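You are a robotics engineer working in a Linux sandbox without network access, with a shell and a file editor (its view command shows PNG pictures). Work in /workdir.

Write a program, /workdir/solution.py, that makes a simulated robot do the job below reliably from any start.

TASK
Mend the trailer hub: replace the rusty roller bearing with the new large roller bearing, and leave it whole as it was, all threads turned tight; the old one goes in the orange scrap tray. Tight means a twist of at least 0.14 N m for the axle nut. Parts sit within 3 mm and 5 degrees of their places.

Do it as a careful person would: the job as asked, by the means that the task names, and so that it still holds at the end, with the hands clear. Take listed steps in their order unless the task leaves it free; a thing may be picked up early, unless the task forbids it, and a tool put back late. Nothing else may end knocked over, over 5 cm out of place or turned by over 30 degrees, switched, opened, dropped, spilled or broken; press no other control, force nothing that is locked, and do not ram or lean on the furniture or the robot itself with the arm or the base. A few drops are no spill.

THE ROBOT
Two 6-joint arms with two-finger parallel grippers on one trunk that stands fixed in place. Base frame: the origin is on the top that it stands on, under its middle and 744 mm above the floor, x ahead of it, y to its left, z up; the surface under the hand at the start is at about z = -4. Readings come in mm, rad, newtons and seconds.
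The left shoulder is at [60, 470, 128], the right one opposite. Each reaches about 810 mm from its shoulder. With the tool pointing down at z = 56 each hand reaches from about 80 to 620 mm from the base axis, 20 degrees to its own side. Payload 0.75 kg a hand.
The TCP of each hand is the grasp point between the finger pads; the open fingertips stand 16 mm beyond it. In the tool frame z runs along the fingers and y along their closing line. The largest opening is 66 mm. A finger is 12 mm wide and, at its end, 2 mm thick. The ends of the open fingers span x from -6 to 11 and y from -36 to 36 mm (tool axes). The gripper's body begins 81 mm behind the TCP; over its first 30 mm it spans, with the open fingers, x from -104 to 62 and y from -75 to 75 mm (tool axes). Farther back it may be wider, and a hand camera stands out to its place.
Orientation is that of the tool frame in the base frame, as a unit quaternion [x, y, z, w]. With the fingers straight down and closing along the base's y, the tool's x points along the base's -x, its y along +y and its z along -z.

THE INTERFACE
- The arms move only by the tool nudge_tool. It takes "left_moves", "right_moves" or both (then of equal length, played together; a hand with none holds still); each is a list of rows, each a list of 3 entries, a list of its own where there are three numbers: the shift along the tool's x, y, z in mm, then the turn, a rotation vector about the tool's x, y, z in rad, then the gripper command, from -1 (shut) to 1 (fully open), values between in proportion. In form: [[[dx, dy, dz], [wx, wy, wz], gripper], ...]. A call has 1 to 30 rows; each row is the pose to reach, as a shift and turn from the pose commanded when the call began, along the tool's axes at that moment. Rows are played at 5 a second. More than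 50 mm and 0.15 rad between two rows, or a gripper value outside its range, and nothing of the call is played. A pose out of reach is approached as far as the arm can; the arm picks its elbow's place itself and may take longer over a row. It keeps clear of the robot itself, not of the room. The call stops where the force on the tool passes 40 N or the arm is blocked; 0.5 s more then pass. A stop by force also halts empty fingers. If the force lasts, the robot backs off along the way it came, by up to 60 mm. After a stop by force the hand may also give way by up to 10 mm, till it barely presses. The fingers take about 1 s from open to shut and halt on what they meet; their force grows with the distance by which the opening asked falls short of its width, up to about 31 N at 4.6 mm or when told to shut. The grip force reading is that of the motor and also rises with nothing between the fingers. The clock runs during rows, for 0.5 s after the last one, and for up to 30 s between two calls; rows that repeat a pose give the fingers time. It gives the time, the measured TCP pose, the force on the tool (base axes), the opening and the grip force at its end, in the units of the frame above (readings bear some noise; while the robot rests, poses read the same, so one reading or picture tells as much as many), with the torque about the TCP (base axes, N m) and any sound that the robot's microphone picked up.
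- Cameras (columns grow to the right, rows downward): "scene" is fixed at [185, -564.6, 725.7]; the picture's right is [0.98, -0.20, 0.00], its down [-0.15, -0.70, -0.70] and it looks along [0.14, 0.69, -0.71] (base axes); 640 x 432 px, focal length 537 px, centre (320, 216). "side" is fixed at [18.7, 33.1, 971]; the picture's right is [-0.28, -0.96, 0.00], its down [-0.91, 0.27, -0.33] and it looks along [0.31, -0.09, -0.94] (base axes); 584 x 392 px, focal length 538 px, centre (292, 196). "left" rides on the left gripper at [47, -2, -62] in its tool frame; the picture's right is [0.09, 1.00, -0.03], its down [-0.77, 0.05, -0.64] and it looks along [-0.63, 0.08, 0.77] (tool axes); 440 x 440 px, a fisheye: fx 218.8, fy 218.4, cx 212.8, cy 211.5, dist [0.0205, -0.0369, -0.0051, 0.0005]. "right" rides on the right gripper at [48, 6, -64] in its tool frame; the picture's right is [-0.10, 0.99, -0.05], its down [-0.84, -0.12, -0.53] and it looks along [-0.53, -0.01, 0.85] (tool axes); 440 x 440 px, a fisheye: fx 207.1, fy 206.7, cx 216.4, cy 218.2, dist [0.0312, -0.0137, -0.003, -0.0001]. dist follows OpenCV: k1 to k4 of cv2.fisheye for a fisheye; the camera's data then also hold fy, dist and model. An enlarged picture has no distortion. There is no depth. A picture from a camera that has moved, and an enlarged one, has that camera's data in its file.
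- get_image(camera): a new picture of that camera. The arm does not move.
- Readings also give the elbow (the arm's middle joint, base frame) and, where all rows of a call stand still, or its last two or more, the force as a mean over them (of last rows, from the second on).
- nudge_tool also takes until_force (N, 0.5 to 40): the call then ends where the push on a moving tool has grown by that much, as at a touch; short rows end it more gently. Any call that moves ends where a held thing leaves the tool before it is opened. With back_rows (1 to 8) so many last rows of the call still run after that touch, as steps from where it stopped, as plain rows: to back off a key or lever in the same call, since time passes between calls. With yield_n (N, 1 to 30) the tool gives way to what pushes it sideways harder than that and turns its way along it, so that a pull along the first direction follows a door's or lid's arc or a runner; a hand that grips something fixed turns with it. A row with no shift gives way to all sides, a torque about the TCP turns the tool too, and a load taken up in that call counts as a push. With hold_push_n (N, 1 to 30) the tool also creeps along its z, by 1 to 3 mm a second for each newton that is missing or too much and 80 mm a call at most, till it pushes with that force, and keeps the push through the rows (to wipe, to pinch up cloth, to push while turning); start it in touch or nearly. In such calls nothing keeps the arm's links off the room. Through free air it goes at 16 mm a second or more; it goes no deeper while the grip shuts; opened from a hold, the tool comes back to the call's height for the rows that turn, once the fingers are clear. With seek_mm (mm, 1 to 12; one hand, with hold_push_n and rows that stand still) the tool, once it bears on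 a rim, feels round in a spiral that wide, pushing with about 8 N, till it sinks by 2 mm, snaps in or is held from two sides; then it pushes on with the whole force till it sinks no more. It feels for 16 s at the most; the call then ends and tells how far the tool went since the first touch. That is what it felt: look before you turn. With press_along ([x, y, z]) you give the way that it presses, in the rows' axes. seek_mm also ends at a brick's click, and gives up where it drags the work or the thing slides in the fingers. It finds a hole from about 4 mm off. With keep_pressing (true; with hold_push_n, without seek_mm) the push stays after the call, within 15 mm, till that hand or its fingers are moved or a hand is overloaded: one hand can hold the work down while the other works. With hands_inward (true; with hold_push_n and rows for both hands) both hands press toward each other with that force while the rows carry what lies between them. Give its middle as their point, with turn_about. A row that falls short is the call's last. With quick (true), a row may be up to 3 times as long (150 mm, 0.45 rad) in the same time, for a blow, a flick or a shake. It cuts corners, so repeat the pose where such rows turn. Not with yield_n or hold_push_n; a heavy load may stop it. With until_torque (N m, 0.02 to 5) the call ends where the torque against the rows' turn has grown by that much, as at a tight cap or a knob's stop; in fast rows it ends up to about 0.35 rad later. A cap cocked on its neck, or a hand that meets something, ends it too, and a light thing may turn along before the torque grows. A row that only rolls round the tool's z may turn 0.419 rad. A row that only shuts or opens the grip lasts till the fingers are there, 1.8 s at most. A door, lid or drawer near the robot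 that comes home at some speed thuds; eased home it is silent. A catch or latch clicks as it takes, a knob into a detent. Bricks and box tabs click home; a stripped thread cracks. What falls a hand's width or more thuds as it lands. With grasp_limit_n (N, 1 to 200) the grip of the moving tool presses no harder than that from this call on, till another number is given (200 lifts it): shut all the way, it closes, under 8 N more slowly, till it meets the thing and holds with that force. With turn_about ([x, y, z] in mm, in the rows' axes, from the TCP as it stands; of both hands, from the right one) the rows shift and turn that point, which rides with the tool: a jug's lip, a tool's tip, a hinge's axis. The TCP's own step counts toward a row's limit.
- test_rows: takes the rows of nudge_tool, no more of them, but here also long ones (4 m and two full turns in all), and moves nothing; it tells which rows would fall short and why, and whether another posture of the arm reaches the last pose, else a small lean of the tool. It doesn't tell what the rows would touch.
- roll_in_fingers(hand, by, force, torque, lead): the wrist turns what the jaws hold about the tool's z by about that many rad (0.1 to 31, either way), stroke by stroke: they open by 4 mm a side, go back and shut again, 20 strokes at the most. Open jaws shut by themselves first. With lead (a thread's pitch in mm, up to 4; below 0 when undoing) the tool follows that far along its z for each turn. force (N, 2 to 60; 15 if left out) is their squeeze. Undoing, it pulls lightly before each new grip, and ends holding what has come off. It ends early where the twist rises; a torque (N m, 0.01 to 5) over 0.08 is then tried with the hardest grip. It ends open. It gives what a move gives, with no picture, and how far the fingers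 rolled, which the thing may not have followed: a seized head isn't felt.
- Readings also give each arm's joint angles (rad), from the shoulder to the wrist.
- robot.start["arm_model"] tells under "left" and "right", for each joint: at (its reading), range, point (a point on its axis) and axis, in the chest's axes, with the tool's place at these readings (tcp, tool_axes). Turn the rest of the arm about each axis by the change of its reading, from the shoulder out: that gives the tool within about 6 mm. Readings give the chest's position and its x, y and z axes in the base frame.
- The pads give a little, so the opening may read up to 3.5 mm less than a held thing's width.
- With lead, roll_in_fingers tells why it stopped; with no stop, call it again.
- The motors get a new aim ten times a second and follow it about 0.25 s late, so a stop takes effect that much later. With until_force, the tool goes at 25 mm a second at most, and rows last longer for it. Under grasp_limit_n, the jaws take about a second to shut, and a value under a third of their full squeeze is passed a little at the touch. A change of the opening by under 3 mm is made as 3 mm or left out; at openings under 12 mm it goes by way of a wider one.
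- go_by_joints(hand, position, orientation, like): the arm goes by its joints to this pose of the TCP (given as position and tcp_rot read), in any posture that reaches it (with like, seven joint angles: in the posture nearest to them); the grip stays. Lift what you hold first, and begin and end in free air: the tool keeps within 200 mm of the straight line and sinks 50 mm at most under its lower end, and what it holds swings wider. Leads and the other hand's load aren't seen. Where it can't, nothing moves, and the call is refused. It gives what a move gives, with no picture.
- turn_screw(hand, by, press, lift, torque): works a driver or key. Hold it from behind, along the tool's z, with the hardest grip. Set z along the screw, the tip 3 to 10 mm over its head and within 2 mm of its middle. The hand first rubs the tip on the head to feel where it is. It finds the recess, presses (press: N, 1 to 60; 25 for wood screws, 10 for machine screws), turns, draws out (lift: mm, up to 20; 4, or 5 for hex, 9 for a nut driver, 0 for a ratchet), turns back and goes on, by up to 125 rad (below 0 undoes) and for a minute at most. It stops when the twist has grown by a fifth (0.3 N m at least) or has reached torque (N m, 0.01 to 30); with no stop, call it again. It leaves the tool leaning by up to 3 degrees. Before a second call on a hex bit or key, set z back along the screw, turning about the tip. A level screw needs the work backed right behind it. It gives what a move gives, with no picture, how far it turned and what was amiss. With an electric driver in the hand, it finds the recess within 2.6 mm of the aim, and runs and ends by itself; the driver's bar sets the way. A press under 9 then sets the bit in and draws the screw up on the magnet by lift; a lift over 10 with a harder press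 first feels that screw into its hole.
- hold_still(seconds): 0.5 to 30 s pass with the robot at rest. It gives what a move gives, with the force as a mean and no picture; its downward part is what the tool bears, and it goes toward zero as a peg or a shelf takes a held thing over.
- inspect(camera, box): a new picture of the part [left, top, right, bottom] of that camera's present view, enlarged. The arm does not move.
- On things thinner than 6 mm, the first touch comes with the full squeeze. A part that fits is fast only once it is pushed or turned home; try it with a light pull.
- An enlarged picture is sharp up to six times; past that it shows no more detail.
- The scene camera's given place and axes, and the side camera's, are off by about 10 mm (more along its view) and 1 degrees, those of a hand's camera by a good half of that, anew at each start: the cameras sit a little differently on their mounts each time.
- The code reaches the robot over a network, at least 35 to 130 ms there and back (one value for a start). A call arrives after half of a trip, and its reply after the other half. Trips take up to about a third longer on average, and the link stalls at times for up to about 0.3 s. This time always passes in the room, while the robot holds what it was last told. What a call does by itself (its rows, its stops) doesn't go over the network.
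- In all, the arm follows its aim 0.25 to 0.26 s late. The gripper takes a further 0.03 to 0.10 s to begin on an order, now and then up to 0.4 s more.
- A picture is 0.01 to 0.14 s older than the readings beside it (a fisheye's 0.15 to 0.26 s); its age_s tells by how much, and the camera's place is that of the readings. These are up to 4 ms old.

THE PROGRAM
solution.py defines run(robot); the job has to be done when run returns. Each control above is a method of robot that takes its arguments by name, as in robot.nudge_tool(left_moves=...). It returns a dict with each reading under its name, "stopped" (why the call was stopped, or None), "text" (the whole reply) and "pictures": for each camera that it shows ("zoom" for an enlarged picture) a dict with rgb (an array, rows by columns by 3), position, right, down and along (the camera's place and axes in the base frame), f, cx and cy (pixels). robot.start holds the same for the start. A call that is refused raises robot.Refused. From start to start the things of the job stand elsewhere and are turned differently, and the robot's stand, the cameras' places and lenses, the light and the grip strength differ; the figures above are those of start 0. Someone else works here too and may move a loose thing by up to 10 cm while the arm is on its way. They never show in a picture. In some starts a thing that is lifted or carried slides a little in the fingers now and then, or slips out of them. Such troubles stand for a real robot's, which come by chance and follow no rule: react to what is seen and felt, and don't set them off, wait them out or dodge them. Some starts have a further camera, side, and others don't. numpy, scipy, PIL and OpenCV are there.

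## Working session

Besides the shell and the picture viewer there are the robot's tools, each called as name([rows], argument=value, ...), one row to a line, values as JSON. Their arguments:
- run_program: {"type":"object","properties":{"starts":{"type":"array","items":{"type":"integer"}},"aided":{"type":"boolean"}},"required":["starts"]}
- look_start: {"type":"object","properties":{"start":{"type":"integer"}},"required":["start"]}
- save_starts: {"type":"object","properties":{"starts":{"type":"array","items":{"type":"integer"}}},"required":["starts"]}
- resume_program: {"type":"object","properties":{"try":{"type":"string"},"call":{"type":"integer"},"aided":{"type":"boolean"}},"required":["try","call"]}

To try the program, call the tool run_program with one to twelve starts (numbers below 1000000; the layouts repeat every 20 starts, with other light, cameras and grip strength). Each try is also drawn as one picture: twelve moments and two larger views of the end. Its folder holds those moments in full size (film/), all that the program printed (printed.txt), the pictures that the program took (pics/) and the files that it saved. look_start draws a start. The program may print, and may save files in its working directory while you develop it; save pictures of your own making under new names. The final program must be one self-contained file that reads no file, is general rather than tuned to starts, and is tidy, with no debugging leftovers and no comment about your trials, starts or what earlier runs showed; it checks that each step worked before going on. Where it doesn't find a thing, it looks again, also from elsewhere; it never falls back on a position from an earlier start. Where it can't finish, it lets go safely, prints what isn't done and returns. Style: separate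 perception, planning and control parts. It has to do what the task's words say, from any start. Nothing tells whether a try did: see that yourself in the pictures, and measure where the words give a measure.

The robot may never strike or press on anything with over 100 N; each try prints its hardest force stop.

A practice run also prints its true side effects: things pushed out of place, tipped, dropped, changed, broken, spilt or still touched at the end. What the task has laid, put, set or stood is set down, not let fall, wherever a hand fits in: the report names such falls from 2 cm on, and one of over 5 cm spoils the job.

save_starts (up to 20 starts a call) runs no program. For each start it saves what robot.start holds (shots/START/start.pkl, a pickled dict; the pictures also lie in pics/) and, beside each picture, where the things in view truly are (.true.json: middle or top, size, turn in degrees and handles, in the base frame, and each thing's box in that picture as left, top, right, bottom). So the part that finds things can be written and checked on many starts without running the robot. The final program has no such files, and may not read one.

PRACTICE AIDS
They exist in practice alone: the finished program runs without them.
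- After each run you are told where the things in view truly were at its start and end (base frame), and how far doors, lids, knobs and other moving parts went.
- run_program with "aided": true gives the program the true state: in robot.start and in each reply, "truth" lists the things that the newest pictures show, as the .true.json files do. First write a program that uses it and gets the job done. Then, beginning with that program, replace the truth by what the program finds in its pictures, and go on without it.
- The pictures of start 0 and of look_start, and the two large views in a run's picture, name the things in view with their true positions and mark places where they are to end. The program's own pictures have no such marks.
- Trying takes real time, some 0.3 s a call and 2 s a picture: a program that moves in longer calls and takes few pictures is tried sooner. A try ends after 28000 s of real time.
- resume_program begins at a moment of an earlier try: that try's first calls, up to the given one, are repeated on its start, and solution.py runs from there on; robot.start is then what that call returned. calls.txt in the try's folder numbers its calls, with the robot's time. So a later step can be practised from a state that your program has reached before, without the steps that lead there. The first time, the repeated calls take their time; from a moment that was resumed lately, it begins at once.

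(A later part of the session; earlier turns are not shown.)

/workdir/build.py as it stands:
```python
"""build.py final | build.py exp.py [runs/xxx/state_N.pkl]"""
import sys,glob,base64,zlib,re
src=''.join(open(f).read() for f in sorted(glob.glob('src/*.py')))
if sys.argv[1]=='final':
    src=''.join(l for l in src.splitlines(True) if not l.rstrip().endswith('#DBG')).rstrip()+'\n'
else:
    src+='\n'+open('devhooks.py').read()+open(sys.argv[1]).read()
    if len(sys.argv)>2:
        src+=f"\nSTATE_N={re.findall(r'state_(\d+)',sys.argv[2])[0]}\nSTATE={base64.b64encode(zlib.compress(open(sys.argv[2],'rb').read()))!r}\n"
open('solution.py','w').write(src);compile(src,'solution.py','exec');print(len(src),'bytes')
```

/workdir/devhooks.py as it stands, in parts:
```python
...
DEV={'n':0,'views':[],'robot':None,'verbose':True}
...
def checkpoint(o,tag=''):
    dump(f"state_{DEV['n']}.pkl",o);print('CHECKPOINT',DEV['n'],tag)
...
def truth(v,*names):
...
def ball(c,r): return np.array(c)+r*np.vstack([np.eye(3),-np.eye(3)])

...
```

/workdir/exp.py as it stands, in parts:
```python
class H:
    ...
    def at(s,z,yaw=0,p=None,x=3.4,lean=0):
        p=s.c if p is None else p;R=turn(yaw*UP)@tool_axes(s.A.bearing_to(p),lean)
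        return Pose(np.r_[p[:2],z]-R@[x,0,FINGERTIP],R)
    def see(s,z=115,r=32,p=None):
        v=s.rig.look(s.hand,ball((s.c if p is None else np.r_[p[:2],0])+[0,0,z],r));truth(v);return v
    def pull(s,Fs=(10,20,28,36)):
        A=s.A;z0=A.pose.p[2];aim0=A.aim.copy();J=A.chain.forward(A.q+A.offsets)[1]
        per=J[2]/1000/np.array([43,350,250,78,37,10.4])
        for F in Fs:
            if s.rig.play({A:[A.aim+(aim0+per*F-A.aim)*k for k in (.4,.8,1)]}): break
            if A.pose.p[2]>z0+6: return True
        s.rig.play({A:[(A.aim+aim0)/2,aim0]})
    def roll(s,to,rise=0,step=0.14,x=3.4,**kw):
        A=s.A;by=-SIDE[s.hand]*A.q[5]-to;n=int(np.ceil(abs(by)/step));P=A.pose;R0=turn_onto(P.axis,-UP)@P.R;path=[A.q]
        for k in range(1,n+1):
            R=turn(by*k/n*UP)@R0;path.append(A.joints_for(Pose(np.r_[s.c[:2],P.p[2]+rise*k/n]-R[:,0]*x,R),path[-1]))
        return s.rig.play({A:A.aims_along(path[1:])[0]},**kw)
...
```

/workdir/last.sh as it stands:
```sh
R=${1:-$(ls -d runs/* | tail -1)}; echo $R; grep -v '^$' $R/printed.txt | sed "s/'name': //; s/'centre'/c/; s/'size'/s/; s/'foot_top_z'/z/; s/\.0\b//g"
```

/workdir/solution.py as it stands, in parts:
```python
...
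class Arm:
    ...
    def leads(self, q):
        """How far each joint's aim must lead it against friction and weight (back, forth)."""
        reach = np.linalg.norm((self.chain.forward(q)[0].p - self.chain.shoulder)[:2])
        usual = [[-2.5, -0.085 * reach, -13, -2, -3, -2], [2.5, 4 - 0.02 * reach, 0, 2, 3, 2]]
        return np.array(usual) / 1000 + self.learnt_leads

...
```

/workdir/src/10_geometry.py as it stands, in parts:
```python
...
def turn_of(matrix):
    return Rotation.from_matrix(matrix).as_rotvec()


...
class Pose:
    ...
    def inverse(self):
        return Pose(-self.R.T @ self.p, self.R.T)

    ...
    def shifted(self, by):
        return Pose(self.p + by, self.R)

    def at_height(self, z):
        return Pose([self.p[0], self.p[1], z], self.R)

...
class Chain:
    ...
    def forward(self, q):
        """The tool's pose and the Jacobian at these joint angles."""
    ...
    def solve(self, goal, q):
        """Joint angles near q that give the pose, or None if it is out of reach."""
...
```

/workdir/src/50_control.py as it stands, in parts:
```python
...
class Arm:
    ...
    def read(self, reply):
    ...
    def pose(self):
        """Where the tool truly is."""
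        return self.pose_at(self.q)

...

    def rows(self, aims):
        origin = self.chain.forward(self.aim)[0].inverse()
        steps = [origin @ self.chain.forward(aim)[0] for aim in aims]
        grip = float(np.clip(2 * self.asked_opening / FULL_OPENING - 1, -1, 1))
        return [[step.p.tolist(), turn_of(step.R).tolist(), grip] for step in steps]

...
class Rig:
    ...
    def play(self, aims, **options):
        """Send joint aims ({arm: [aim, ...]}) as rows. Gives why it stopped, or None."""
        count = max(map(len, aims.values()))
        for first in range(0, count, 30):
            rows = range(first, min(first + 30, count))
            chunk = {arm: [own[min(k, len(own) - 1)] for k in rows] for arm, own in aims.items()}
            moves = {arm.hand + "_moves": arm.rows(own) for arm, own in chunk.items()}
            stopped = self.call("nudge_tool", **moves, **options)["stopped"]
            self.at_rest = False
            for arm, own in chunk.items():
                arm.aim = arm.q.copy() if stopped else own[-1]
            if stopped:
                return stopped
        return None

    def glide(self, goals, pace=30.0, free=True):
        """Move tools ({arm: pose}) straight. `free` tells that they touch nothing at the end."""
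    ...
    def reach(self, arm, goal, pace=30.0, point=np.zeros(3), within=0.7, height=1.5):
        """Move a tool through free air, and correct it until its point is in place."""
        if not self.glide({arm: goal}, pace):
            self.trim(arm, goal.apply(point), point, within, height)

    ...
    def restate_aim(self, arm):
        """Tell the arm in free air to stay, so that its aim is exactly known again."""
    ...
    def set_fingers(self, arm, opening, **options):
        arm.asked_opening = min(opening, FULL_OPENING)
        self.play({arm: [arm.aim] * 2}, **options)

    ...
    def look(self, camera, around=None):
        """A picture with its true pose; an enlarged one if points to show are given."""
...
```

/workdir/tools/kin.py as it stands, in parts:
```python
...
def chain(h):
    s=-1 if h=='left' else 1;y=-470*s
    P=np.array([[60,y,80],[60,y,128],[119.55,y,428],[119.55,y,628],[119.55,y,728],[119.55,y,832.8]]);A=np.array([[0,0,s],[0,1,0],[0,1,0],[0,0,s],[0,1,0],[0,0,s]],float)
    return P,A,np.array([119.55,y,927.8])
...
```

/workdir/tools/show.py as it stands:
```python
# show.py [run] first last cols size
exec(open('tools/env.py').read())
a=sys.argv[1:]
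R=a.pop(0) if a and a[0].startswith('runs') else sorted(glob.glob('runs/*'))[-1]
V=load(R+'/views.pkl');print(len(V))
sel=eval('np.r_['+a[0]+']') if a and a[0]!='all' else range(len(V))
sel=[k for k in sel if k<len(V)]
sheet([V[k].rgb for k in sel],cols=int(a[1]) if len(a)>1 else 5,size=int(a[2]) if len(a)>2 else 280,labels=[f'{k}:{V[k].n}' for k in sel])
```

resume_program(try="027_start3", call=437, aided=true)

```text
start 3: the program ran to its end; ended at 662 s after 47 calls; force stops 1, the hardest at 40 N; side effects: hb nut is still touched; picture: runs/029_start3/film.png
truly, at the start (base frame, mm): large roller bearing middle [226.0, -174.0, 7.0], turned -15.0 degrees; trailer hub middle [332.0, -76.0, 71.0], turned -94.0 degrees; dust cap middle [332.0, -76.0, 118.0], turned -94.0 degrees; scrap top [312.0, 167.0, 3.0], turned -109.0 degrees; orange scrap tray middle [312.0, 167.0, 13.0], turned -109.0 degrees; trailer hub leaflet middle [511.0, -171.0, 124.0], turned -88.0 degrees; orange blade fuse middle [295.0, -464.0, 24.0], turned -90.0 degrees; green blade fuse middle [250.0, -464.0, 24.0], turned -90.0 degrees; blue blade fuse middle [339.0, -465.0, 24.0], turned -90.0 degrees; orange blade fuse middle [206.0, -464.0, 24.0], turned -90.0 degrees; fuse stand middle [272.0, -496.0, 9.0], turned -90.0 degrees; red blade fuse middle [294.0, -527.0, 24.0], turned -90.0 degrees; yellow blade fuse middle [250.0, -527.0, 24.0], turned -90.0 degrees; yellow blade fuse middle [339.0, -527.0, 24.0], turned -90.0 degrees; green blade fuse middle [205.0, -527.0, 24.0], turned -90.0 degrees
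truly, at the end (base frame, mm): trailer hub middle [331.0, -76.0, 71.0], turned -93.0 degrees; small roller bearing middle [332.0, -76.0, 101.0], turned -93.0 degrees; axle washer middle [332.0, -76.0, 112.0], turned -92.0 degrees; axle nut middle [332.0, -76.0, 132.0], turned 114.0 degrees; dust cap middle [321.0, -204.0, 16.0], turned 153.0 degrees; rusty roller bearing middle [327.0, -288.0, 7.0], turned -114.0 degrees; scrap top [312.0, 167.0, 3.0], turned -109.0 degrees; orange scrap tray middle [312.0, 167.0, 13.0], turned -109.0 degrees; trailer hub leaflet middle [511.0, -171.0, 124.0], turned -88.0 degrees; blue blade fuse middle [339.0, -465.0, 24.0], turned -90.0 degrees; orange blade fuse middle [295.0, -464.0, 24.0], turned -90.0 degrees; green blade fuse middle [250.0, -464.0, 24.0], turned -90.0 degrees; orange blade fuse middle [206.0, -464.0, 24.0], turned -90.0 degrees; fuse stand middle [272.0, -496.0, 9.0], turned -90.0 degrees
```

```bash
cd /workdir && bash last.sh | grep -v '^left_\|^chest' && python3 tools/show.py all 7 200
```

```text
runs/029_start3
   TRUTH hub [331,-76] z[43,99] y-93 t0 | small [332,-76] z[92,110] y-93 t0 | washer [332,-76] z[110,115] y-92 t0 | nut [248,-258] z[-1,11] y167 t0 | cap [321,-204] z[-1,34] y153 t0 | rusty [327,-288] z[-1,16] y-114 t0
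[ 265.5 -169. ]
  [458] 626.8 r nudge4 p=[ 253.3 -254.8   81.3] ax=[0.1 0.2] q6=0.02 F=[ 0  0 -4] Tz=0 w=40.1 g=0 
  [459] 628.5 r nudge5 p=[ 267.3 -166.6   80.8] ax=[0.1 0.1] q6=0.13 F=[-3 -4 -1] Tz=0.03 w=40.1 g=0 
  [460] 629.9 r nudge4 p=[ 267.3 -166.5   36. ] ax=[-0.1 -0. ] q6=0.13 F=[2 1 2] Tz=-0.02 w=40.1 g=0.2 
  [461] 631.8 r nudge6 p=[ 269.7 -164.5   28.2] ax=[0.9 1.3] q6=0.13 F=[-12 -16  21] Tz=-0.03 w=40.1 g=0.1 
     trim 3 miss [-0.3  0.5 -1.3]
  [465] 635.8 r nudge2 p=[ 267.3 -166.1   16.2] ax=[1.4 2. ] q6=0.13 F=[-4 -7 16] Tz=-0.01 w=22.8 g=33.3 
   TRUTH large [332,-76] z[39,55] y-21 t0 | nut [262,-167] z[-1,11] y168 t0
  [468] 639.5 r nudge8 p=[ 268.  -166.7  175.7] ax=[-0.2 -0.1] q6=0.01 F=[ 1  0 -5] Tz=0.01 w=22.8 g=33.1 
  [469] 641.7 r nudge8 p=[334.9 -74.3 158.7] ax=[-0.4 -0.4] q6=0.01 F=[-6 -6 -3] Tz=0.03 w=22.8 g=32.9 
     trim 3 miss [-0.4 -0.4 -0.6]
   TRUTH nut [330,-78] z[144,158] y175 t4
CHECKPOINT 474 
  [475] 648 r nudge9 p=[335.7 -73.7 142.3] ax=[0.2 0.5] q6=0.01 F=[6 9 2] Tz=0 w=22.6 g=33.5 
   TRUTH nut [332,-76] z[126,138] y174 t0
  [478] 653.6 r nudge19 p=[343.3 -77.5 142.6] ax=[1.6 1.2] q6=-2.17 F=[0 1 4] Tz=0.1 w=21.8 g=33.2 {'stopped': 'the force on the tool passed its limit at 40 N (the readings are from '}
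   TRUTH nut [332,-76] z[126,138] y176 t0
  [481] 658.7 r nudge30 p=[337.5 -85.8 142.2] ax=[-0.1 -2. ] q6=-1.06 F=[ 0  2 -4] Tz=-0.07 w=22.1 g=33.2 {'stopped': 'the torque grew by the amount asked'}
   TRUTH nut [332,-76] z[126,138] y114 t0
t: 661.8
right_position: [343.2, -91.5, 142.1]
right_tcp_rot: [0.85, -0.523, 0.045, 0.038]
right_wrist_force: [0.7, 0.6, -3.3]
right_mean force: [1.23, 1.55, -3.5]
right_torque: [-0.06, -0.05, -0.06]
right_gripper_width: 22.1
right_gripper_force: 33.1
right_joint angles: [0.969, 0.466, 0, 1.201, -0.094, 1.546, -1.066]
right_elbow: [167, -315, 369]
stops so far: 1, the hardest at 40 N
CHECKPOINT 484 
..........
7
```

View /workdir/view/a.png

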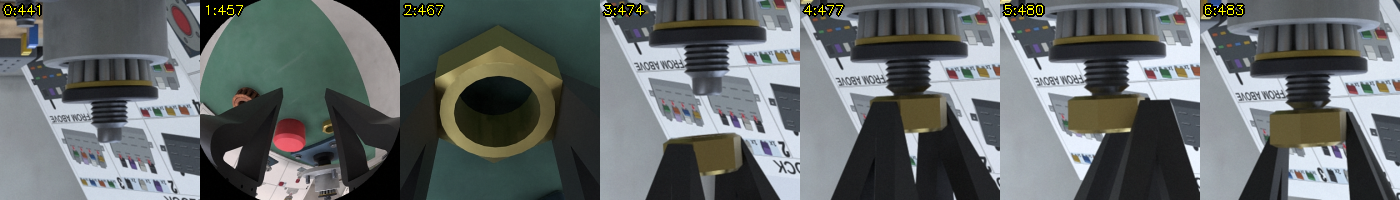

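```bash
cd /workdir && cat exph.py - > exp.py <<'E'
def experiment(robot,rig):
    h=H(rig,'right',[333.2,-76.6,0]);A=h.A;T=-3;L=rig.arms['left']
    def side(z=110,r=60): v=rig.look('left',ball(h.c+[0,0,z],r));truth(v)
    h.roll(-2.6);rig.reach(A,h.at(142,2.6));side(130,25)
    rig.glide({A:h.at(125,2.6)},3,False);side(125,25)
    for k in range(7):
        st=h.roll(-2.6+np.radians(300),-2.1,until_torque=0.2);side(120,25)
        if st: break
        DEV['verbose']=0
        rig.set_fingers(A,38);h.roll(-2.6);DEV['verbose']=1;rig.set_fingers(A,0);checkpoint(rig)
    checkpoint(rig)
    for k in range(14):
        a=A.aim.copy();a[5]+=0.01 if k<8 else 0.03;rig.play({A:[a]});print('   lead',A.aim[5]-A.q[5],A.q[5])
    side(120,25)
E
python3 build.py exp.py runs/029_start3/state_474.pkl
```

```text
43937 bytes
```

resume_program(try="029_start3", call=474, aided=true)

```text
start 3: the program ran to its end; ended at 827 s after 79 calls; force stops 0; side effects: hb nut is still touched; picture: runs/030_start3/film.png
truly, at the start (base frame, mm): large roller bearing middle [226.0, -174.0, 7.0], turned -15.0 degrees; trailer hub middle [332.0, -76.0, 71.0], turned -94.0 degrees; dust cap middle [332.0, -76.0, 118.0], turned -94.0 degrees; scrap top [312.0, 167.0, 3.0], turned -109.0 degrees; orange scrap tray middle [312.0, 167.0, 13.0], turned -109.0 degrees; trailer hub leaflet middle [511.0, -171.0, 124.0], turned -88.0 degrees; orange blade fuse middle [295.0, -464.0, 24.0], turned -90.0 degrees; green blade fuse middle [250.0, -464.0, 24.0], turned -90.0 degrees; blue blade fuse middle [339.0, -465.0, 24.0], turned -90.0 degrees; orange blade fuse middle [206.0, -464.0, 24.0], turned -90.0 degrees; fuse stand middle [272.0, -496.0, 9.0], turned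 -90.0 degrees; red blade fuse middle [294.0, -527.0, 24.0], turned -90.0 degrees; yellow blade fuse middle [250.0, -527.0, 24.0], turned -90.0 degrees; yellow blade fuse middle [339.0, -527.0, 24.0], turned -90.0 degrees; green blade fuse middle [205.0, -527.0, 24.0], turned -90.0 degrees
truly, at the end (base frame, mm): trailer hub middle [331.0, -76.0, 71.0], turned -93.0 degrees; small roller bearing middle [332.0, -77.0, 101.0], turned -97.0 degrees; axle washer middle [331.0, -76.0, 112.0], turned -39.0 degrees; axle nut middle [332.0, -76.0, 121.0], turned 68.0 degrees; dust cap middle [321.0, -204.0, 16.0], turned 153.0 degrees; rusty roller bearing middle [327.0, -288.0, 7.0], turned -114.0 degrees; scrap top [312.0, 167.0, 3.0], turned -109.0 degrees; orange scrap tray middle [312.0, 167.0, 13.0], turned -109.0 degrees; trailer hub leaflet middle [511.0, -171.0, 124.0], turned -88.0 degrees; blue blade fuse middle [339.0, -465.0, 24.0], turned -90.0 degrees; orange blade fuse middle [295.0, -464.0, 24.0], turned -90.0 degrees; green blade fuse middle [250.0, -464.0, 24.0], turned -90.0 degrees; orange blade fuse middle [206.0, -464.0, 24.0], turned -90.0 degrees; fuse stand middle [272.0, -496.0, 9.0], turned -90.0 degrees
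```

```bash
cd /workdir && bash last.sh | grep -v '^left_\|^chest' && python3 tools/show.py all 7 200
```

```text
runs/030_start3
  [475] 650.2 r nudge19 p=[330.2 -78.5 159.1] ax=[-0.  -0.1] q6=-2.59 F=[5 7 1] Tz=-0.02 w=22.8 g=32.9 
  [476] 651.1 r nudge1 p=[330.6 -78.7 159.1] ax=[0.  0.2] q6=-2.59 F=[5 7 2] Tz=-0.03 w=22.8 g=33.6 
     trim 4 miss [ 0.2 -0.6  0.2]
   TRUTH hub [331,-76] z[43,99] y-93 t0 | small [332,-76] z[92,110] y-93 t0 | washer [332,-76] z[110,115] y-92 t0 | nut [333,-76] z[142,156] y-36 t3 | cap [321,-204] z[-1,34] y153 t0 | rusty [327,-288] z[-1,16] y-114 t0
  [483] 658.1 r nudge8 p=[329.8 -78.7 142.3] ax=[-0.1 -0.3] q6=-2.59 F=[ 0 -2 15] Tz=-0.02 w=22.8 g=33.3 
   TRUTH nut [332,-76] z[126,138] y-36 t0
  [486] 666.2 r nudge30 p=[337.  -79.1 140.7] ax=[0.2 0. ] q6=1.52 F=[ 2  2 -2] Tz=0.09 w=22.6 g=32.8 
  [487] 668.4 r nudge8 p=[333.2 -80.9 140.5] ax=[ 0.  -0.1] q6=2.62 F=[ 0  0 -1] Tz=0.05 w=22.6 g=32.9 
   TRUTH nut [332,-76] z[125,137] y25 t0
  [493] 681.5 r nudge2 p=[330.1 -78.3 139.3] ax=[0. 0.] q6=-2.59 F=[5 8 0] Tz=0 w=22.6 g=33.1 
CHECKPOINT 493 
  [494] 689.8 r nudge30 p=[336.4 -78.8 137.9] ax=[0.2 0.1] q6=1.52 F=[3 5 2] Tz=0.09 w=22.6 g=33 
  [495] 692.1 r nudge8 p=[333.2 -80.4 137.6] ax=[0.2 0.1] q6=2.63 F=[4 3 1] Tz=0.05 w=22.6 g=32.4 
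   TRUTH nut [332,-76] z[123,135] y85 t0
  [501] 705 r nudge2 p=[329.8 -78.6 136.6] ax=[0.1 0. ] q6=-2.59 F=[ 3  6 -1] Tz=0.01 w=22.8 g=33.2 
CHECKPOINT 501 
  [502] 714.1 r nudge30 p=[336.6 -79.  135.5] ax=[0.  0.1] q6=1.51 F=[2 3 2] Tz=0.04 w=22.6 g=33.3 
  [503] 716.4 r nudge8 p=[333.1 -81.  134.9] ax=[0.1 0. ] q6=2.61 F=[5 6 3] Tz=0.06 w=22.6 g=33.3 
   TRUTH nut [332,-76] z[121,133] y145 t0
  [509] 729.3 r nudge2 p=[329.4 -78.8 134.7] ax=[0.1 0.2] q6=-2.59 F=[5 8 1] Tz=0.01 w=22.8 g=33.3 
CHECKPOINT 509 
  [510] 737.6 r nudge30 p=[337.1 -79.3 133.3] ax=[0.4 0.1] q6=1.52 F=[ 8 10  3] Tz=0 w=22.8 g=33.5 
  [511] 739.9 r nudge8 p=[333.  -81.3 133.1] ax=[ 0.1 -0.1] q6=2.62 F=[4 5 1] Tz=0.04 w=22.8 g=33.2 
   TRUTH nut [332,-76] z[120,132] y-155 t0
  [517] 752.9 r nudge2 p=[329.5 -78.6 131.9] ax=[0.1 0.2] q6=-2.59 F=[5 9 2] Tz=0.01 w=22.8 g=32.8 
CHECKPOINT 517 
  [518] 760.7 r nudge30 p=[336.8 -79.1 130.6] ax=[0.3 0.2] q6=1.52 F=[6 9 2] Tz=-0.02 w=22.6 g=33.1 
  [519] 763 r nudge8 p=[333.  -80.8 130.5] ax=[0.2 0.3] q6=2.62 F=[2 3 0] Tz=0.04 w=22.6 g=32.9 
   TRUTH nut [332,-76] z[118,130] y-95 t0
  [525] 776.3 r nudge2 p=[329.4 -79.  130.3] ax=[-0.   0.1] q6=-2.59 F=[3 5 1] Tz=-0.04 w=22.8 g=33.2 
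CHECKPOINT 525 
  [526] 783.7 r nudge30 p=[337.3 -79.4 129.3] ax=[ 0.3 -0. ] q6=1.51 F=[4 6 0] Tz=0.12 w=22.8 g=33.2 
  [527] 786.4 r nudge8 p=[333.  -81.5 129. ] ax=[ 0.2 -0.1] q6=2.62 F=[4 4 2] Tz=0.09 w=22.8 g=33 
   TRUTH small [332,-76] z[92,110] y-94 t0 | washer [331,-76] z[110,115] y-74 t0 | nut [332,-76] z[117,128] y-35 t0
  [533] 799.4 r nudge2 p=[329.6 -78.9 129. ] ax=[-0.1  0.2] q6=-2.59 F=[2 4 0] Tz=-0.02 w=22.8 g=33.1 
CHECKPOINT 533 
  [534] 810.4 r nudge30 p=[336.8 -79.3 129.1] ax=[0.6 0.2] q6=1.51 F=[6 7 5] Tz=0.25 w=22.8 g=32.6 
  [535] 812 r nudge8 p=[336.7 -81.5 129.3] ax=[0.6 0. ] q6=1.91 F=[1 0 0] Tz=-0.06 w=23 g=32.7 {'stopped': 'the torque grew by the amount asked'}
   TRUTH small [332,-77] z[92,110] y-97 t0 | washer [331,-76] z[110,115] y-39 t0 | nut [332,-76] z[115,127] y68 t0
CHECKPOINT 537 
  [538] 814.2 r nudge1 p=[336.7 -81.5 129.3] ax=[0.6 0. ] q6=1.90 F=[2 2 2] Tz=0.14 w=22.8 g=33 
   lead 0.015427597203720333 1.9039132688704425
  [539] 815.1 r nudge1 p=[336.7 -81.5 129.3] ax=[0.6 0. ] q6=1.90 F=[2 0 2] Tz=0.25 w=22.8 g=32.8 
   lead 0.025427597203720342 1.9039132688704425
  [540] 815.9 r nudge1 p=[336.7 -81.4 129.3] ax=[0.6 0.1] q6=1.90 F=[ 2 -2  1] Tz=0.4 w=22.8 g=32.1 
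   lead 0.03539934734970185 1.903941518724461
  [541] 816.8 r nudge1 p=[336.8 -81.4 129.3] ax=[0.7 0. ] q6=1.91 F=[ 0 -4  1] Tz=0.5 w=22.8 g=32.8 
   lead 0.041427272350822664 1.9079135937233402
  [542] 817.6 r nudge1 p=[336.7 -81.6 129.2] ax=[ 0.7 -0. ] q6=1.91 F=[-1 -4  0] Tz=0.52 w=23 g=33.3 
   lead 0.04441743018784816 1.9149234358863148
  [543] 818.5 r nudge1 p=[336.8 -81.6 129.3] ax=[ 0.7 -0. ] q6=1.92 F=[ 0 -2  4] Tz=0.58 w=23 g=32.6 
   lead 0.04757913780374823 1.9217617282704147
  [544] 819.3 r nudge1 p=[336.8 -81.6 129.4] ax=[ 0.7 -0. ] q6=1.93 F=[-1 -5  3] Tz=0.55 w=23 g=33.1 
   lead 0.05053564544419098 1.928805220629972
  [545] 820.1 r nudge1 p=[336.8 -81.7 129.3] ax=[ 0.7 -0. ] q6=1.94 F=[-1 -6  1] Tz=0.62 w=23.3 g=33.1 
   lead 0.04887015304855691 1.940470713025606
  [546] 821 r nudge1 p=[336.8 -81.9 129.4] ax=[ 0.7 -0.1] q6=1.97 F=[-1 -6  0] Tz=0.63 w=23.5 g=32.8 
   lead 0.05027666453922541 1.9690642015349373
  [547] 821.8 r nudge1 p=[336.8 -82.2 129.4] ax=[ 0.6 -0.2] q6=2.00 F=[-2 -6  1] Tz=0.65 w=23.5 g=32.7 
   lead 0.05107050163070914 1.9982703644434534
  [548] 822.7 r nudge1 p=[336.9 -82.5 129.3] ax=[ 0.6 -0.2] q6=2.03 F=[-1 -6  1] Tz=0.61 w=23.8 g=32.3 
   lead 0.05316693376947734 2.026173932304685
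  [549] 823.5 r nudge1 p=[336.8 -82.9 129. ] ax=[ 0.6 -0.3] q6=2.05 F=[-1 -6  6] Tz=0.61 w=24 g=33 
   lead 0.0554261559048741 2.053914710169288
  [550] 824.4 r nudge1 p=[336.8 -83.1 129.1] ax=[ 0.6 -0.4] q6=2.08 F=[-1 -5  7] Tz=0.62 w=24.2 g=33 
   lead 0.05751422342431445 2.0818266426498475
  [551] 825.2 r nudge1 p=[336.7 -83.6 129.2] ax=[ 0.5 -0.5] q6=2.12 F=[-3 -8  5] Tz=0.63 w=24.5 g=32.9 
   lead 0.0516997587712269 2.117641107302935
..........
10
```

View /workdir/view/a.png

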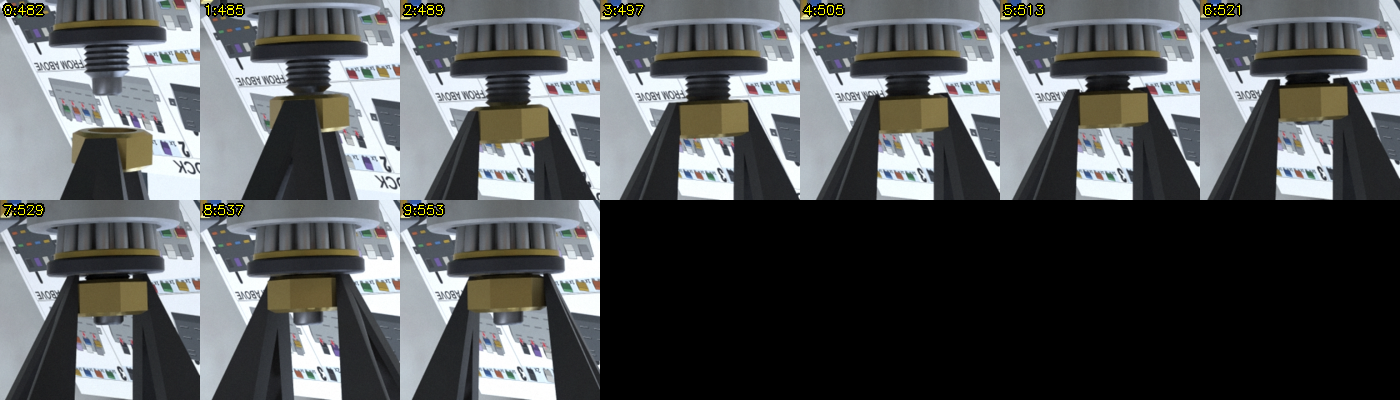

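```bash
cd /workdir && cat exph.py - > exp.py <<'E'
def experiment(robot,rig):
    h=H(rig,'right',[333.2,-76.6,0]);A=h.A;T=-3;L=rig.arms['left']
    def side(z=110,r=60): v=rig.look('left',ball(h.c+[0,0,z],r));truth(v)
    a=A.aim.copy();a[5]+=0.03;rig.play({A:[a]});DEV['verbose']=0
    a[5]-=0.03;rig.play({A:[a]});rig.set_fingers(A,45);rig.glide({A:A.pose.at_height(180)},15);rig.set_fingers(A,66);rig.restate_aim(A);h.roll(0)
    h.see(118,28)
    for yaw,lean,z in ((0,35,150),(-1.2,35,150),(1.2,35,150)):
        rig.glide({A:h.at(z,yaw,lean=np.radians(lean)*(0.0),x=-45)});h.see(118,28);h.see(80,70)
    P=[322.3,-205];rig.glide({A:h.at(160,0,P)});rig.reach(A,h.at(60,0,P));h.see(15,40,P);DEV['verbose']=1
    rig.reach(A,h.at(16,0,P),8);rig.set_fingers(A,0);h.see(15,40,P)
    rig.glide({A:h.at(165,0,P)});rig.reach(A,h.at(160),20);side(140,45);h.see(150,45);checkpoint(rig)
    rig.reach(A,h.at(138),5);side(120,45)
    for z in (125,118,112,106,102):
        rig.glide({A:h.at(z)},3,False);side(115,40)
    checkpoint(rig)
    rig.glide({A:A.pose.shifted([0,0,1])},3,False)
    h.pull((8,15,22,30));side(115,40)
E
python3 build.py exp.py runs/030_start3/state_537.pkl
```

```text
44330 bytes
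```

resume_program(try="030_start3", call=537, aided=true)

```text
start 3: the program ran to its end; ended at 821 s after 7 calls; force stops 0; side effects: none; picture: runs/031_start3/film.png
truly, at the start (base frame, mm): large roller bearing middle [226.0, -174.0, 7.0], turned -15.0 degrees; trailer hub middle [332.0, -76.0, 71.0], turned -94.0 degrees; dust cap middle [332.0, -76.0, 118.0], turned -94.0 degrees; scrap top [312.0, 167.0, 3.0], turned -109.0 degrees; orange scrap tray middle [312.0, 167.0, 13.0], turned -109.0 degrees; trailer hub leaflet middle [511.0, -171.0, 124.0], turned -88.0 degrees; orange blade fuse middle [295.0, -464.0, 24.0], turned -90.0 degrees; green blade fuse middle [250.0, -464.0, 24.0], turned -90.0 degrees; blue blade fuse middle [339.0, -465.0, 24.0], turned -90.0 degrees; orange blade fuse middle [206.0, -464.0, 24.0], turned -90.0 degrees; fuse stand middle [272.0, -496.0, 9.0], turned -90.0 degrees; red blade fuse middle [294.0, -527.0, 24.0], turned -90.0 degrees; yellow blade fuse middle [250.0, -527.0, 24.0], turned -90.0 degrees; yellow blade fuse middle [339.0, -527.0, 24.0], turned -90.0 degrees; green blade fuse middle [205.0, -527.0, 24.0], turned -90.0 degrees
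truly, at the end (base frame, mm): trailer hub middle [331.0, -76.0, 71.0], turned -93.0 degrees; small roller bearing middle [332.0, -77.0, 101.0], turned -97.0 degrees; axle washer middle [331.0, -77.0, 112.0], turned -41.0 degrees; axle nut middle [332.0, -76.0, 121.0], turned 68.0 degrees; dust cap middle [321.0, -204.0, 16.0], turned 153.0 degrees; rusty roller bearing middle [327.0, -288.0, 7.0], turned -114.0 degrees; scrap top [312.0, 167.0, 3.0], turned -109.0 degrees; orange scrap tray middle [312.0, 167.0, 13.0], turned -109.0 degrees; trailer hub leaflet middle [511.0, -171.0, 124.0], turned -88.0 degrees; blue blade fuse middle [339.0, -465.0, 24.0], turned -90.0 degrees; orange blade fuse middle [295.0, -464.0, 24.0], turned -90.0 degrees; green blade fuse middle [250.0, -464.0, 24.0], turned -90.0 degrees; orange blade fuse middle [206.0, -464.0, 24.0], turned -90.0 degrees
```

```bash
cd /workdir && bash last.sh | grep -v '^left_\|^chest' && python3 tools/show.py all 6 220
```

```text
runs/031_start3
  [538] 814.2 r nudge1 p=[336.8 -81.4 129.3] ax=[0.6 0.1] q6=1.90 F=[2 1 1] Tz=0.34 w=22.8 g=33.6 
Traceback (most recent call last):
  File "solution.py", line 823, in run
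    try: experiment(robot,resumed(robot))
         ~~~~~~~~~~^^^^^^^^^^^^^^^^^^^^^^
  File "solution.py", line 860, in experiment
    a[5]-=0.03;rig.play({A:[a]});rig.set_fingers(A,45);rig.glide({A:A.pose.at_height(180)},15);rig.set_fingers(A,66);rig.restate_aim(A);h.roll(0)
                                                                                                                                        ~~~~~~^^^
  File "solution.py", line 855, in roll
    return s.rig.play({A:A.aims_along(path[1:])[0]},**kw)
           ~~~~~~~~~~^^^^^^^^^^^^^^^^^^^^^^^^^^^^^^^^^^^^
  File "solution.py", line 649, in play
    stopped = self.call("nudge_tool", **moves, **options)["stopped"]
              ~~~~~~~~~^^^^^^^^^^^^^^^^^^^^^^^^^^^^^^^^^^
  File "solution.py", line 797, in _dev_call
    r=_call(s,name,**kw);DEV['n']+=1;DEV['last']=r
  File "solution.py", line 636, in call
    reply = getattr(self.robot, name)(**arguments)
Refused: row 1 steps farther than a row can; nothing moved
..........
0Traceback (most recent call last):
  File "/workdir/tools/show.py", line 8, in <module>
    sheet([V[k].rgb for k in sel],cols=int(a[1]) if len(a)>1 else 5,size=int(a[2]) if len(a)>2 else 280,labels=[f'{k}:{V[k].n}' for k in sel])
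    ~~~~~^^^^^^^^^^^^^^^^^^^^^^^^^^^^^^^^^^^^^^^^^^^^^^^^^^^^^^^^^^^^^^^^^^^^^^^^^^^^^^^^^^^^^^^^^^^^^^^^^^^^^^^^^^^^^^^^^^^^^^^^^^^^^^^^^^^^^
  File "<string>", line 9, in sheet
ValueError: max() iterable argument is empty
```

View /workdir/view/a.png

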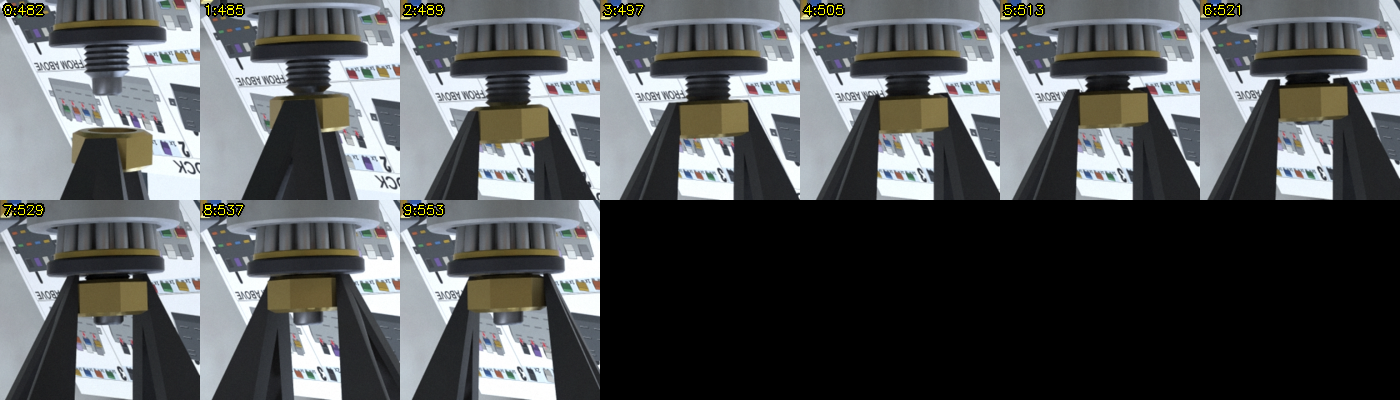

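```bash
cd /workdir && python3 - <<'E'
s=open('src/50_control.py').read()
s=s.replace('''    def rows(self, aims):
''','''    def in_short_steps(self, aims):
        """The aims, with more put between those that lie too far apart for one row."""
        steps = [self.aim]
        for aim in aims:
            move = self.chain.forward(steps[-1])[0].inverse() @ self.chain.forward(aim)[0]
            count = int(max(np.linalg.norm(move.p) / 45, np.linalg.norm(turn_of(move.R)) / 0.146)) + 1
            steps += list(np.linspace(steps[-1], aim, count + 1)[1:])
        return steps[1:]

    def rows(self, aims):
''')
s=s.replace('''        count = max(map(len, aims.values()))
''','''        aims = {arm: arm.in_short_steps(own) for arm, own in aims.items()}
        count = max(map(len, aims.values()))
''')
open('src/50_control.py','w').write(s)
E
python3 build.py exp.py runs/030_start3/state_537.pkl
```

```text
44871 bytes
```

resume_program(try="030_start3", call=537, aided=true)

```text
start 3: the program ran to its end; ended at 894 s after 68 calls; force stops 0; side effects: hb cap is still touched; picture: runs/032_start3/film.png
truly, at the start (base frame, mm): large roller bearing middle [226.0, -174.0, 7.0], turned -15.0 degrees; trailer hub middle [332.0, -76.0, 71.0], turned -94.0 degrees; dust cap middle [332.0, -76.0, 118.0], turned -94.0 degrees; scrap top [312.0, 167.0, 3.0], turned -109.0 degrees; orange scrap tray middle [312.0, 167.0, 13.0], turned -109.0 degrees; trailer hub leaflet middle [511.0, -171.0, 124.0], turned -88.0 degrees; orange blade fuse middle [295.0, -464.0, 24.0], turned -90.0 degrees; green blade fuse middle [250.0, -464.0, 24.0], turned -90.0 degrees; blue blade fuse middle [339.0, -465.0, 24.0], turned -90.0 degrees; orange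 blade fuse middle [206.0, -464.0, 24.0], turned -90.0 degrees; fuse stand middle [272.0, -496.0, 9.0], turned -90.0 degrees; red blade fuse middle [294.0, -527.0, 24.0], turned -90.0 degrees; yellow blade fuse middle [250.0, -527.0, 24.0], turned -90.0 degrees; yellow blade fuse middle [339.0, -527.0, 24.0], turned -90.0 degrees; green blade fuse middle [205.0, -527.0, 24.0], turned -90.0 degrees
truly, at the end (base frame, mm): trailer hub middle [331.0, -76.0, 71.0], turned -93.0 degrees; small roller bearing middle [332.0, -77.0, 101.0], turned -97.0 degrees; axle washer middle [331.0, -76.0, 112.0], turned -40.0 degrees; axle nut middle [332.0, -76.0, 121.0], turned 68.0 degrees; dust cap middle [332.0, -76.0, 118.0], turned 161.0 degrees; rusty roller bearing middle [327.0, -288.0, 7.0], turned -114.0 degrees; scrap top [312.0, 167.0, 3.0], turned -109.0 degrees; orange scrap tray middle [312.0, 167.0, 13.0], turned -109.0 degrees; trailer hub leaflet middle [511.0, -171.0, 124.0], turned -88.0 degrees; blue blade fuse middle [339.0, -465.0, 24.0], turned -90.0 degrees; orange blade fuse middle [295.0, -464.0, 24.0], turned -90.0 degrees; green blade fuse middle [250.0, -464.0, 24.0], turned -90.0 degrees; orange blade fuse middle [206.0, -464.0, 24.0], turned -90.0 degrees; fuse stand middle [272.0, -496.0, 9.0], turned -90.0 degrees
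```

```bash
cd /workdir && bash last.sh | grep -v '^left_\|^chest' && python3 tools/show.py all 6 220
```

```text
runs/032_start3
  [538] 814.3 r nudge1 p=[336.8 -81.4 129.3] ax=[0.6 0.1] q6=1.90 F=[3 1 1] Tz=0.34 w=22.8 g=33.6 
   TRUTH hub [331,-76] z[43,99] y-93 t0 | small [332,-77] z[92,110] y-97 t0 | washer [331,-76] z[110,115] y-40 t0 | nut [332,-76] z[115,127] y68 t0 | cap [321,-204] z[-1,34] y153 t0 | rusty [327,-288] z[-1,16] y-114 t0
  [563] 850.5 r nudge8 p=[ 325.5 -202.5   33.6] ax=[ 0.1 -0.1] q6=0.02 F=[2 0 2] Tz=-0.02 w=66 g=0.2 
     trim 2 miss [ 0.3 -0.5  0.3]
  [566] 853.9 r nudge2 p=[ 324.3 -202.6   32.6] ax=[-0.1 -0.3] q6=0.01 F=[1 1 1] Tz=0.01 w=48.5 g=32.5 
   TRUTH cap [320,-203] z[-1,34] y152 t0
  [569] 857.4 r nudge7 p=[ 323.7 -203.2  180. ] ax=[-0.4 -0.1] q6=0.02 F=[-1  0 -4] Tz=0 w=48.5 g=33.5 
  [570] 859.8 r nudge9 p=[336.  -75.1 177.2] ax=[0.1 0.1] q6=0.01 F=[-5 -8 -4] Tz=0 w=48.5 g=32.6 
     trim 5 miss [ 0.   0.  -0.3]
   TRUTH cap [332,-76] z[144,179] y162 t0
CHECKPOINT 578 
  [579] 867.6 r nudge7 p=[336.  -73.8 154.7] ax=[0.1 0.1] q6=0.01 F=[5 7 3] Tz=0 w=48.5 g=32.6 
     trim 1 miss [ 0.2 -0.1 -0.5]
   TRUTH cap [332,-76] z[122,157] y162 t0
  [583] 871.9 r nudge7 p=[335.2 -73.  142.4] ax=[-0.   0.2] q6=0.01 F=[1 1 3] Tz=0.03 w=48.5 g=33.3 
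   TRUTH cap [332,-75] z[110,145] y162 t0
  [586] 874.9 r nudge5 p=[335.7 -74.4 134.2] ax=[-0.1 -0.2] q6=0.01 F=[1 1 5] Tz=-0.02 w=48.5 g=33.4 
   TRUTH cap [332,-76] z[102,137] y161 t0
  [589] 877.7 r nudge4 p=[335.5 -74.4 134.1] ax=[ 0.3 -0. ] q6=0.01 F=[ 1 -1 17] Tz=-0.05 w=48.5 g=32.8 
   TRUTH cap [332,-76] z[102,136] y162 t0
  [592] 880.9 r nudge6 p=[335.3 -74.2 134. ] ax=[0.5 0.5] q6=0.01 F=[ 0 -1 20] Tz=-0.02 w=48.5 g=33.3 
   TRUTH cap [332,-76] z[102,137] y162 t0
  [595] 884.5 r nudge8 p=[335.2 -74.9 133.1] ax=[0.8 0.8] q6=0.01 F=[-3 -4 20] Tz=0.04 w=48.2 g=33.2 {'heard': 'snap'}
   TRUTH cap [332,-76] z[101,135] y161 t0
CHECKPOINT 597 
  [598] 886.7 r nudge1 p=[335.2 -74.7 133.1] ax=[0.7 0.5] q6=0.01 F=[ -7 -11  11] Tz=0.08 w=48.2 g=32.4 
  [599] 888 r nudge3 p=[335.2 -74.7 132.9] ax=[0.5 0.3] q6=0.01 F=[ -6 -11   4] Tz=-0.02 w=48.2 g=32.6 
  [600] 889.2 r nudge3 p=[335.1 -74.6 132.9] ax=[0.3 0.3] q6=0.01 F=[ -9 -16  -3] Tz=0.09 w=48.2 g=33 
  [601] 890.5 r nudge3 p=[335.2 -74.4 132.8] ax=[0.2 0. ] q6=0.01 F=[ -9 -16  -7] Tz=0.07 w=48.2 g=32.5 
  [602] 891.7 r nudge3 p=[335.1 -74.4 132.8] ax=[ 0.1 -0. ] q6=0.01 F=[-14 -22 -19] Tz=0.1 w=48.2 g=32.5 
  [603] 892.7 r nudge2 p=[335.  -74.7 133. ] ax=[ 0.1 -0. ] q6=0.01 F=[-2 -5 18] Tz=0.05 w=48.2 g=31.9 
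..........
18
```

```bash
cd /workdir && for r in 013_start3 014_start3 022_start1 023_start1; do bash last.sh runs/$r | grep -v TRUTH | cut -c1-150 | grep -E 'runs|-(2[5-9]|3[0-9]|4[0-9])\] ' | head -8; done; cat tools/act.py | head -30
```

```text
runs/013_start3
  [125] 174.2 r nudge24 p=[335.4 -73.1 137.1] ax=[ 0.1 -0.1] q6=-0.00 F=[ -4  -6 -27] Tz=0.05 w=49.2 g=30.1 
runs/014_start3
  [129] 158.7 r nudge5 p=[333.1 -76.4 133.4] ax=[-0.4 -1. ] q6=-2.39 F=[-10 -14 -25] Tz=-0.04 w=49.7 g=32 
runs/022_start1
runs/023_start1
  [134] 155.1 l nudge3 p=[377.2 103.8 132. ] ax=[-0.5  0.2] q6=-0.01 F=[-13  15 -33] Tz=0.03 w=47.6 g=31.9 
  [143] 165.8 l nudge3 p=[377.6 110.  132.7] ax=[-0.1  0.1] q6=1.50 F=[ -6   6 -26] Tz=-0.01 w=47.6 g=32.2 
  [150] 173.9 l nudge3 p=[372.3 111.4 133.7] ax=[-0.2  0.5] q6=2.71 F=[ -2   5 -25] Tz=-0.03 w=47.6 g=31.5 
  [152] 176.2 l nudge3 p=[372.3 111.5 133.7] ax=[-0.2  0.5] q6=2.71 F=[ -7   7 -32] Tz=-0.01 w=47.6 g=31.9 
import sys;sys.path.insert(0,'tools')
from vis import *;from kin import *
H=pickle.load(open(sys.argv[1]+'/hist.pkl','rb'))
E=[];T=[]
for h,(p,R),l in H[2:82]:
    q=q6(l[h+'_joint angles']);qc=ik(h,p,R,q);J=fk(h,q,True)[2].copy();J[:3]/=1000
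    tau=-J.T@np.r_[l[h+'_wrist_force'],l[h+'_torque']]
    E.append(qc-q);T.append(tau)
    rad=np.array([110,460,0.]);rad/=np.linalg.norm(rad);B=np.array([np.cross([0,0,1],rad),rad,[0,0,1]])
    print(B@(p-[170,-10,140]),'err',np.round(B@(l[h+'_position']-p),1),'mrad',np.round((qc-q)*1000).astype(int),'tau',np.round(tau[[0,1,2,4]],2))
E=np.array(E);T=np.array(T)
for j in range(6): print(j,np.polyfit(E[:,j],T[:,j],1),np.corrcoef(E[:,j],T[:,j])[0,1])
```

```bash
cd /workdir && cat exph.py - > exp.py <<'E'
def experiment(robot,rig):
    h=H(rig,'right',[333.2,-76.6,0]);A=h.A;T=-3;L=rig.arms['left']
    def side(z=110,r=60): v=rig.look('left',ball(h.c+[0,0,z],r));truth(v)
    K=np.array([43,350,250,78,37,10.4])
    def press(F):
        J=A.chain.forward(A.q)[1];J[:3]/=1000
        d=np.r_[np.array([0,0,F])-A.force,-A.torque]
        a=A.aim-J.T@d/K
        return rig.play({A:[A.aim+(a-A.aim)*k for k in(.5,1)]})
    z0=A.pose.p[2]
    for F in (25,30,34,10,0,-10,-20,-26,-30,-33,-35,-37,-38):
        if press(F) or A.pose.p[2]>z0+6: break
    side(115,40)
    if A.pose.p[2]<z0+6:
        for F in (-20,-30,-34): press(F)
        a0=A.aim.copy();J=A.chain.forward(A.q)[1]
        for ax in (A.pose.R[:,0],-A.pose.R[:,0]):
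          for ang in (0.02,0.05):
            rig.play({A:[a0+np.linalg.solve(J,np.r_[0,0,0,ax*ang])]})
        side(115,40)
E
python3 build.py exp.py runs/032_start3/state_597.pkl
```

```text
44649 bytes
```

resume_program(try="032_start3", call=597, aided=true)

```text
start 3: the program ran to its end; ended at 897 s after 13 calls; force stops 1, the hardest at 51 N; side effects: hb cap is still touched; picture: runs/033_start3/film.png
truly, at the start (base frame, mm): large roller bearing middle [226.0, -174.0, 7.0], turned -15.0 degrees; trailer hub middle [332.0, -76.0, 71.0], turned -94.0 degrees; dust cap middle [332.0, -76.0, 118.0], turned -94.0 degrees; scrap top [312.0, 167.0, 3.0], turned -109.0 degrees; orange scrap tray middle [312.0, 167.0, 13.0], turned -109.0 degrees; trailer hub leaflet middle [511.0, -171.0, 124.0], turned -88.0 degrees; orange blade fuse middle [295.0, -464.0, 24.0], turned -90.0 degrees; green blade fuse middle [250.0, -464.0, 24.0], turned -90.0 degrees; blue blade fuse middle [339.0, -465.0, 24.0], turned -90.0 degrees; orange blade fuse middle [206.0, -464.0, 24.0], turned -90.0 degrees; fuse stand middle [272.0, -496.0, 9.0], turned -90.0 degrees; red blade fuse middle [294.0, -527.0, 24.0], turned -90.0 degrees; yellow blade fuse middle [250.0, -527.0, 24.0], turned -90.0 degrees; yellow blade fuse middle [339.0, -527.0, 24.0], turned -90.0 degrees; green blade fuse middle [205.0, -527.0, 24.0], turned -90.0 degrees
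truly, at the end (base frame, mm): trailer hub middle [331.0, -76.0, 71.0], turned -93.0 degrees; small roller bearing middle [332.0, -77.0, 101.0], turned -97.0 degrees; axle washer middle [332.0, -76.0, 112.0], turned -42.0 degrees; axle nut middle [332.0, -76.0, 121.0], turned 68.0 degrees; dust cap middle [339.0, -77.0, 184.0], turned 161.0 degrees; rusty roller bearing middle [327.0, -288.0, 7.0], turned -114.0 degrees; scrap top [312.0, 167.0, 3.0], turned -109.0 degrees; orange scrap tray middle [312.0, 167.0, 13.0], turned -109.0 degrees; trailer hub leaflet middle [511.0, -171.0, 124.0], turned -88.0 degrees; blue blade fuse middle [339.0, -465.0, 24.0], turned -90.0 degrees; orange blade fuse middle [295.0, -464.0, 24.0], turned -90.0 degrees; green blade fuse middle [250.0, -464.0, 24.0], turned -90.0 degrees; orange blade fuse middle [206.0, -464.0, 24.0], turned -90.0 degrees
```

```bash
cd /workdir && bash last.sh
```

```text
runs/033_start3
  [598] 886.9 r nudge2 p=[335.2 -75.2 133.3] ax=[0.8 0.7] q6=0.01 F=[11 16 18] Tz=-0.04 w=48.2 g=33.3 
  [599] 888.2 r nudge2 p=[335.8 -73.5 131.3] ax=[1.2 1.4] q6=-0.00 F=[ 1  4 -2] Tz=0.02 w=48.2 g=32.9 {'stopped': 'the force on the tool passed its limit at 51 N (the readings are from '}
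   TRUTH hub [331,-76] z[43,99] y-93 t0 | small [332,-77] z[92,110] y-97 t0 | washer [331,-76] z[110,115] y-40 t0 | nut [332,-76] z[115,127] y68 t0 | cap [332,-76] z[101,135] y161 t0 | rusty [327,-288] z[-1,16] y-114 t0
  [602] 890.6 r nudge2 p=[337.7 -71.2 136. ] ax=[1.5 2.1] q6=0.00 F=[-7 -9 -4] Tz=0.03 w=48.2 g=32.9 {'heard': 'pop'}
  [603] 891.6 r nudge2 p=[335.2 -75.9 161.1] ax=[2.  2.4] q6=0.00 F=[ 0 -2 -3] Tz=0.03 w=48.2 g=32.5 
  [604] 892.7 r nudge2 p=[340.4 -74.4 194. ] ax=[4.8 5.4] q6=-0.00 F=[-2 -1 -4] Tz=0.02 w=48.2 g=32.5 
  [605] 893.5 r nudge1 p=[341.9 -75.4 194.6] ax=[5.5 4.9] q6=0.00 F=[ 1  1 -3] Tz=-0.04 w=48.2 g=31.9 
  [606] 894.4 r nudge1 p=[341.7 -75.4 195.4] ax=[7.1 3.9] q6=0.02 F=[ 0 -1 -3] Tz=0.05 w=48.2 g=32.4 
  [607] 895.2 r nudge1 p=[341.6 -75.4 195.3] ax=[4.3 5.9] q6=-0.01 F=[ 0  0 -3] Tz=-0.03 w=48.2 g=32.3 
  [608] 896.1 r nudge1 p=[342.8 -75.2 196.7] ax=[3.  7.1] q6=-0.03 F=[-1 -2 -4] Tz=-0.02 w=48.2 g=32.6 
   TRUTH washer [332,-76] z[110,115] y-42 t0 | cap [339,-77] z[164,204] y161 t6
..........
```

```bash
cd /workdir && sed -n '/^def experiment/,/^STATE_N/p' runs/013_start3/solution.py | head -8 | cut -c1-200; cat exph.py - > exp.py <<'E'
def experiment(robot,rig):
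    h=H(rig,'left',[374.1,107,0]);A=h.A
    rig.reach(A,h.at(110),4);h.roll(1.5);rig.set_fingers(A,0)
    K=np.array([43,350,250,78,37,10.4]);z0=A.pose.p[2]
    J=A.chain.forward(A.q+A.offsets)[1];per=J[2]/1000/K;base=A.q+A.leads(A.q).mean(0);R=A.pose.R
    for F,ang in ((15,0),(20,0.03),(20,0.06),(26,0.06),(20,0.1),(26,0.1)):
        for ax in (R[:,1],-R[:,1],R[:,0],-R[:,0]) if ang else (R[:,0],):
            a=base+per*F+np.linalg.solve(J,np.r_[np.cross(ax*ang,-R[:,2]*12),ax*ang])
            st=rig.play({A:[A.aim+(a-A.aim)*k for k in(.3,.6,1)]})
            if st or A.pose.p[2]>z0+6: h.see();return
        h.see()
E
python3 build.py exp.py runs/021_start1/state_105.pkl
```

```text
def experiment(robot,rig):
    A,B=rig.arms['right'],rig.arms['left']
    c=np.array([333.2,-76.6,0]);hd=A.bearing_to(c);R=tool_axes(hd)
    def at(p,z,x=2.5): return Pose(np.r_[p[:2],z+FINGERTIP]-R[:,0]*x,R)
    def see():
        rig.at_rest=True;v=rig.look('left',ball(c+[0,0,115],32));t=truth(v,'dust cap')
        print('      q',(A.q-q0)*1000,'err',(A.aim-A.q)*1000,t['centre'],t['foot_top_z'],t['yaw'],t['tilt'])
    q0=A.q.copy();see()
44380 bytes
```

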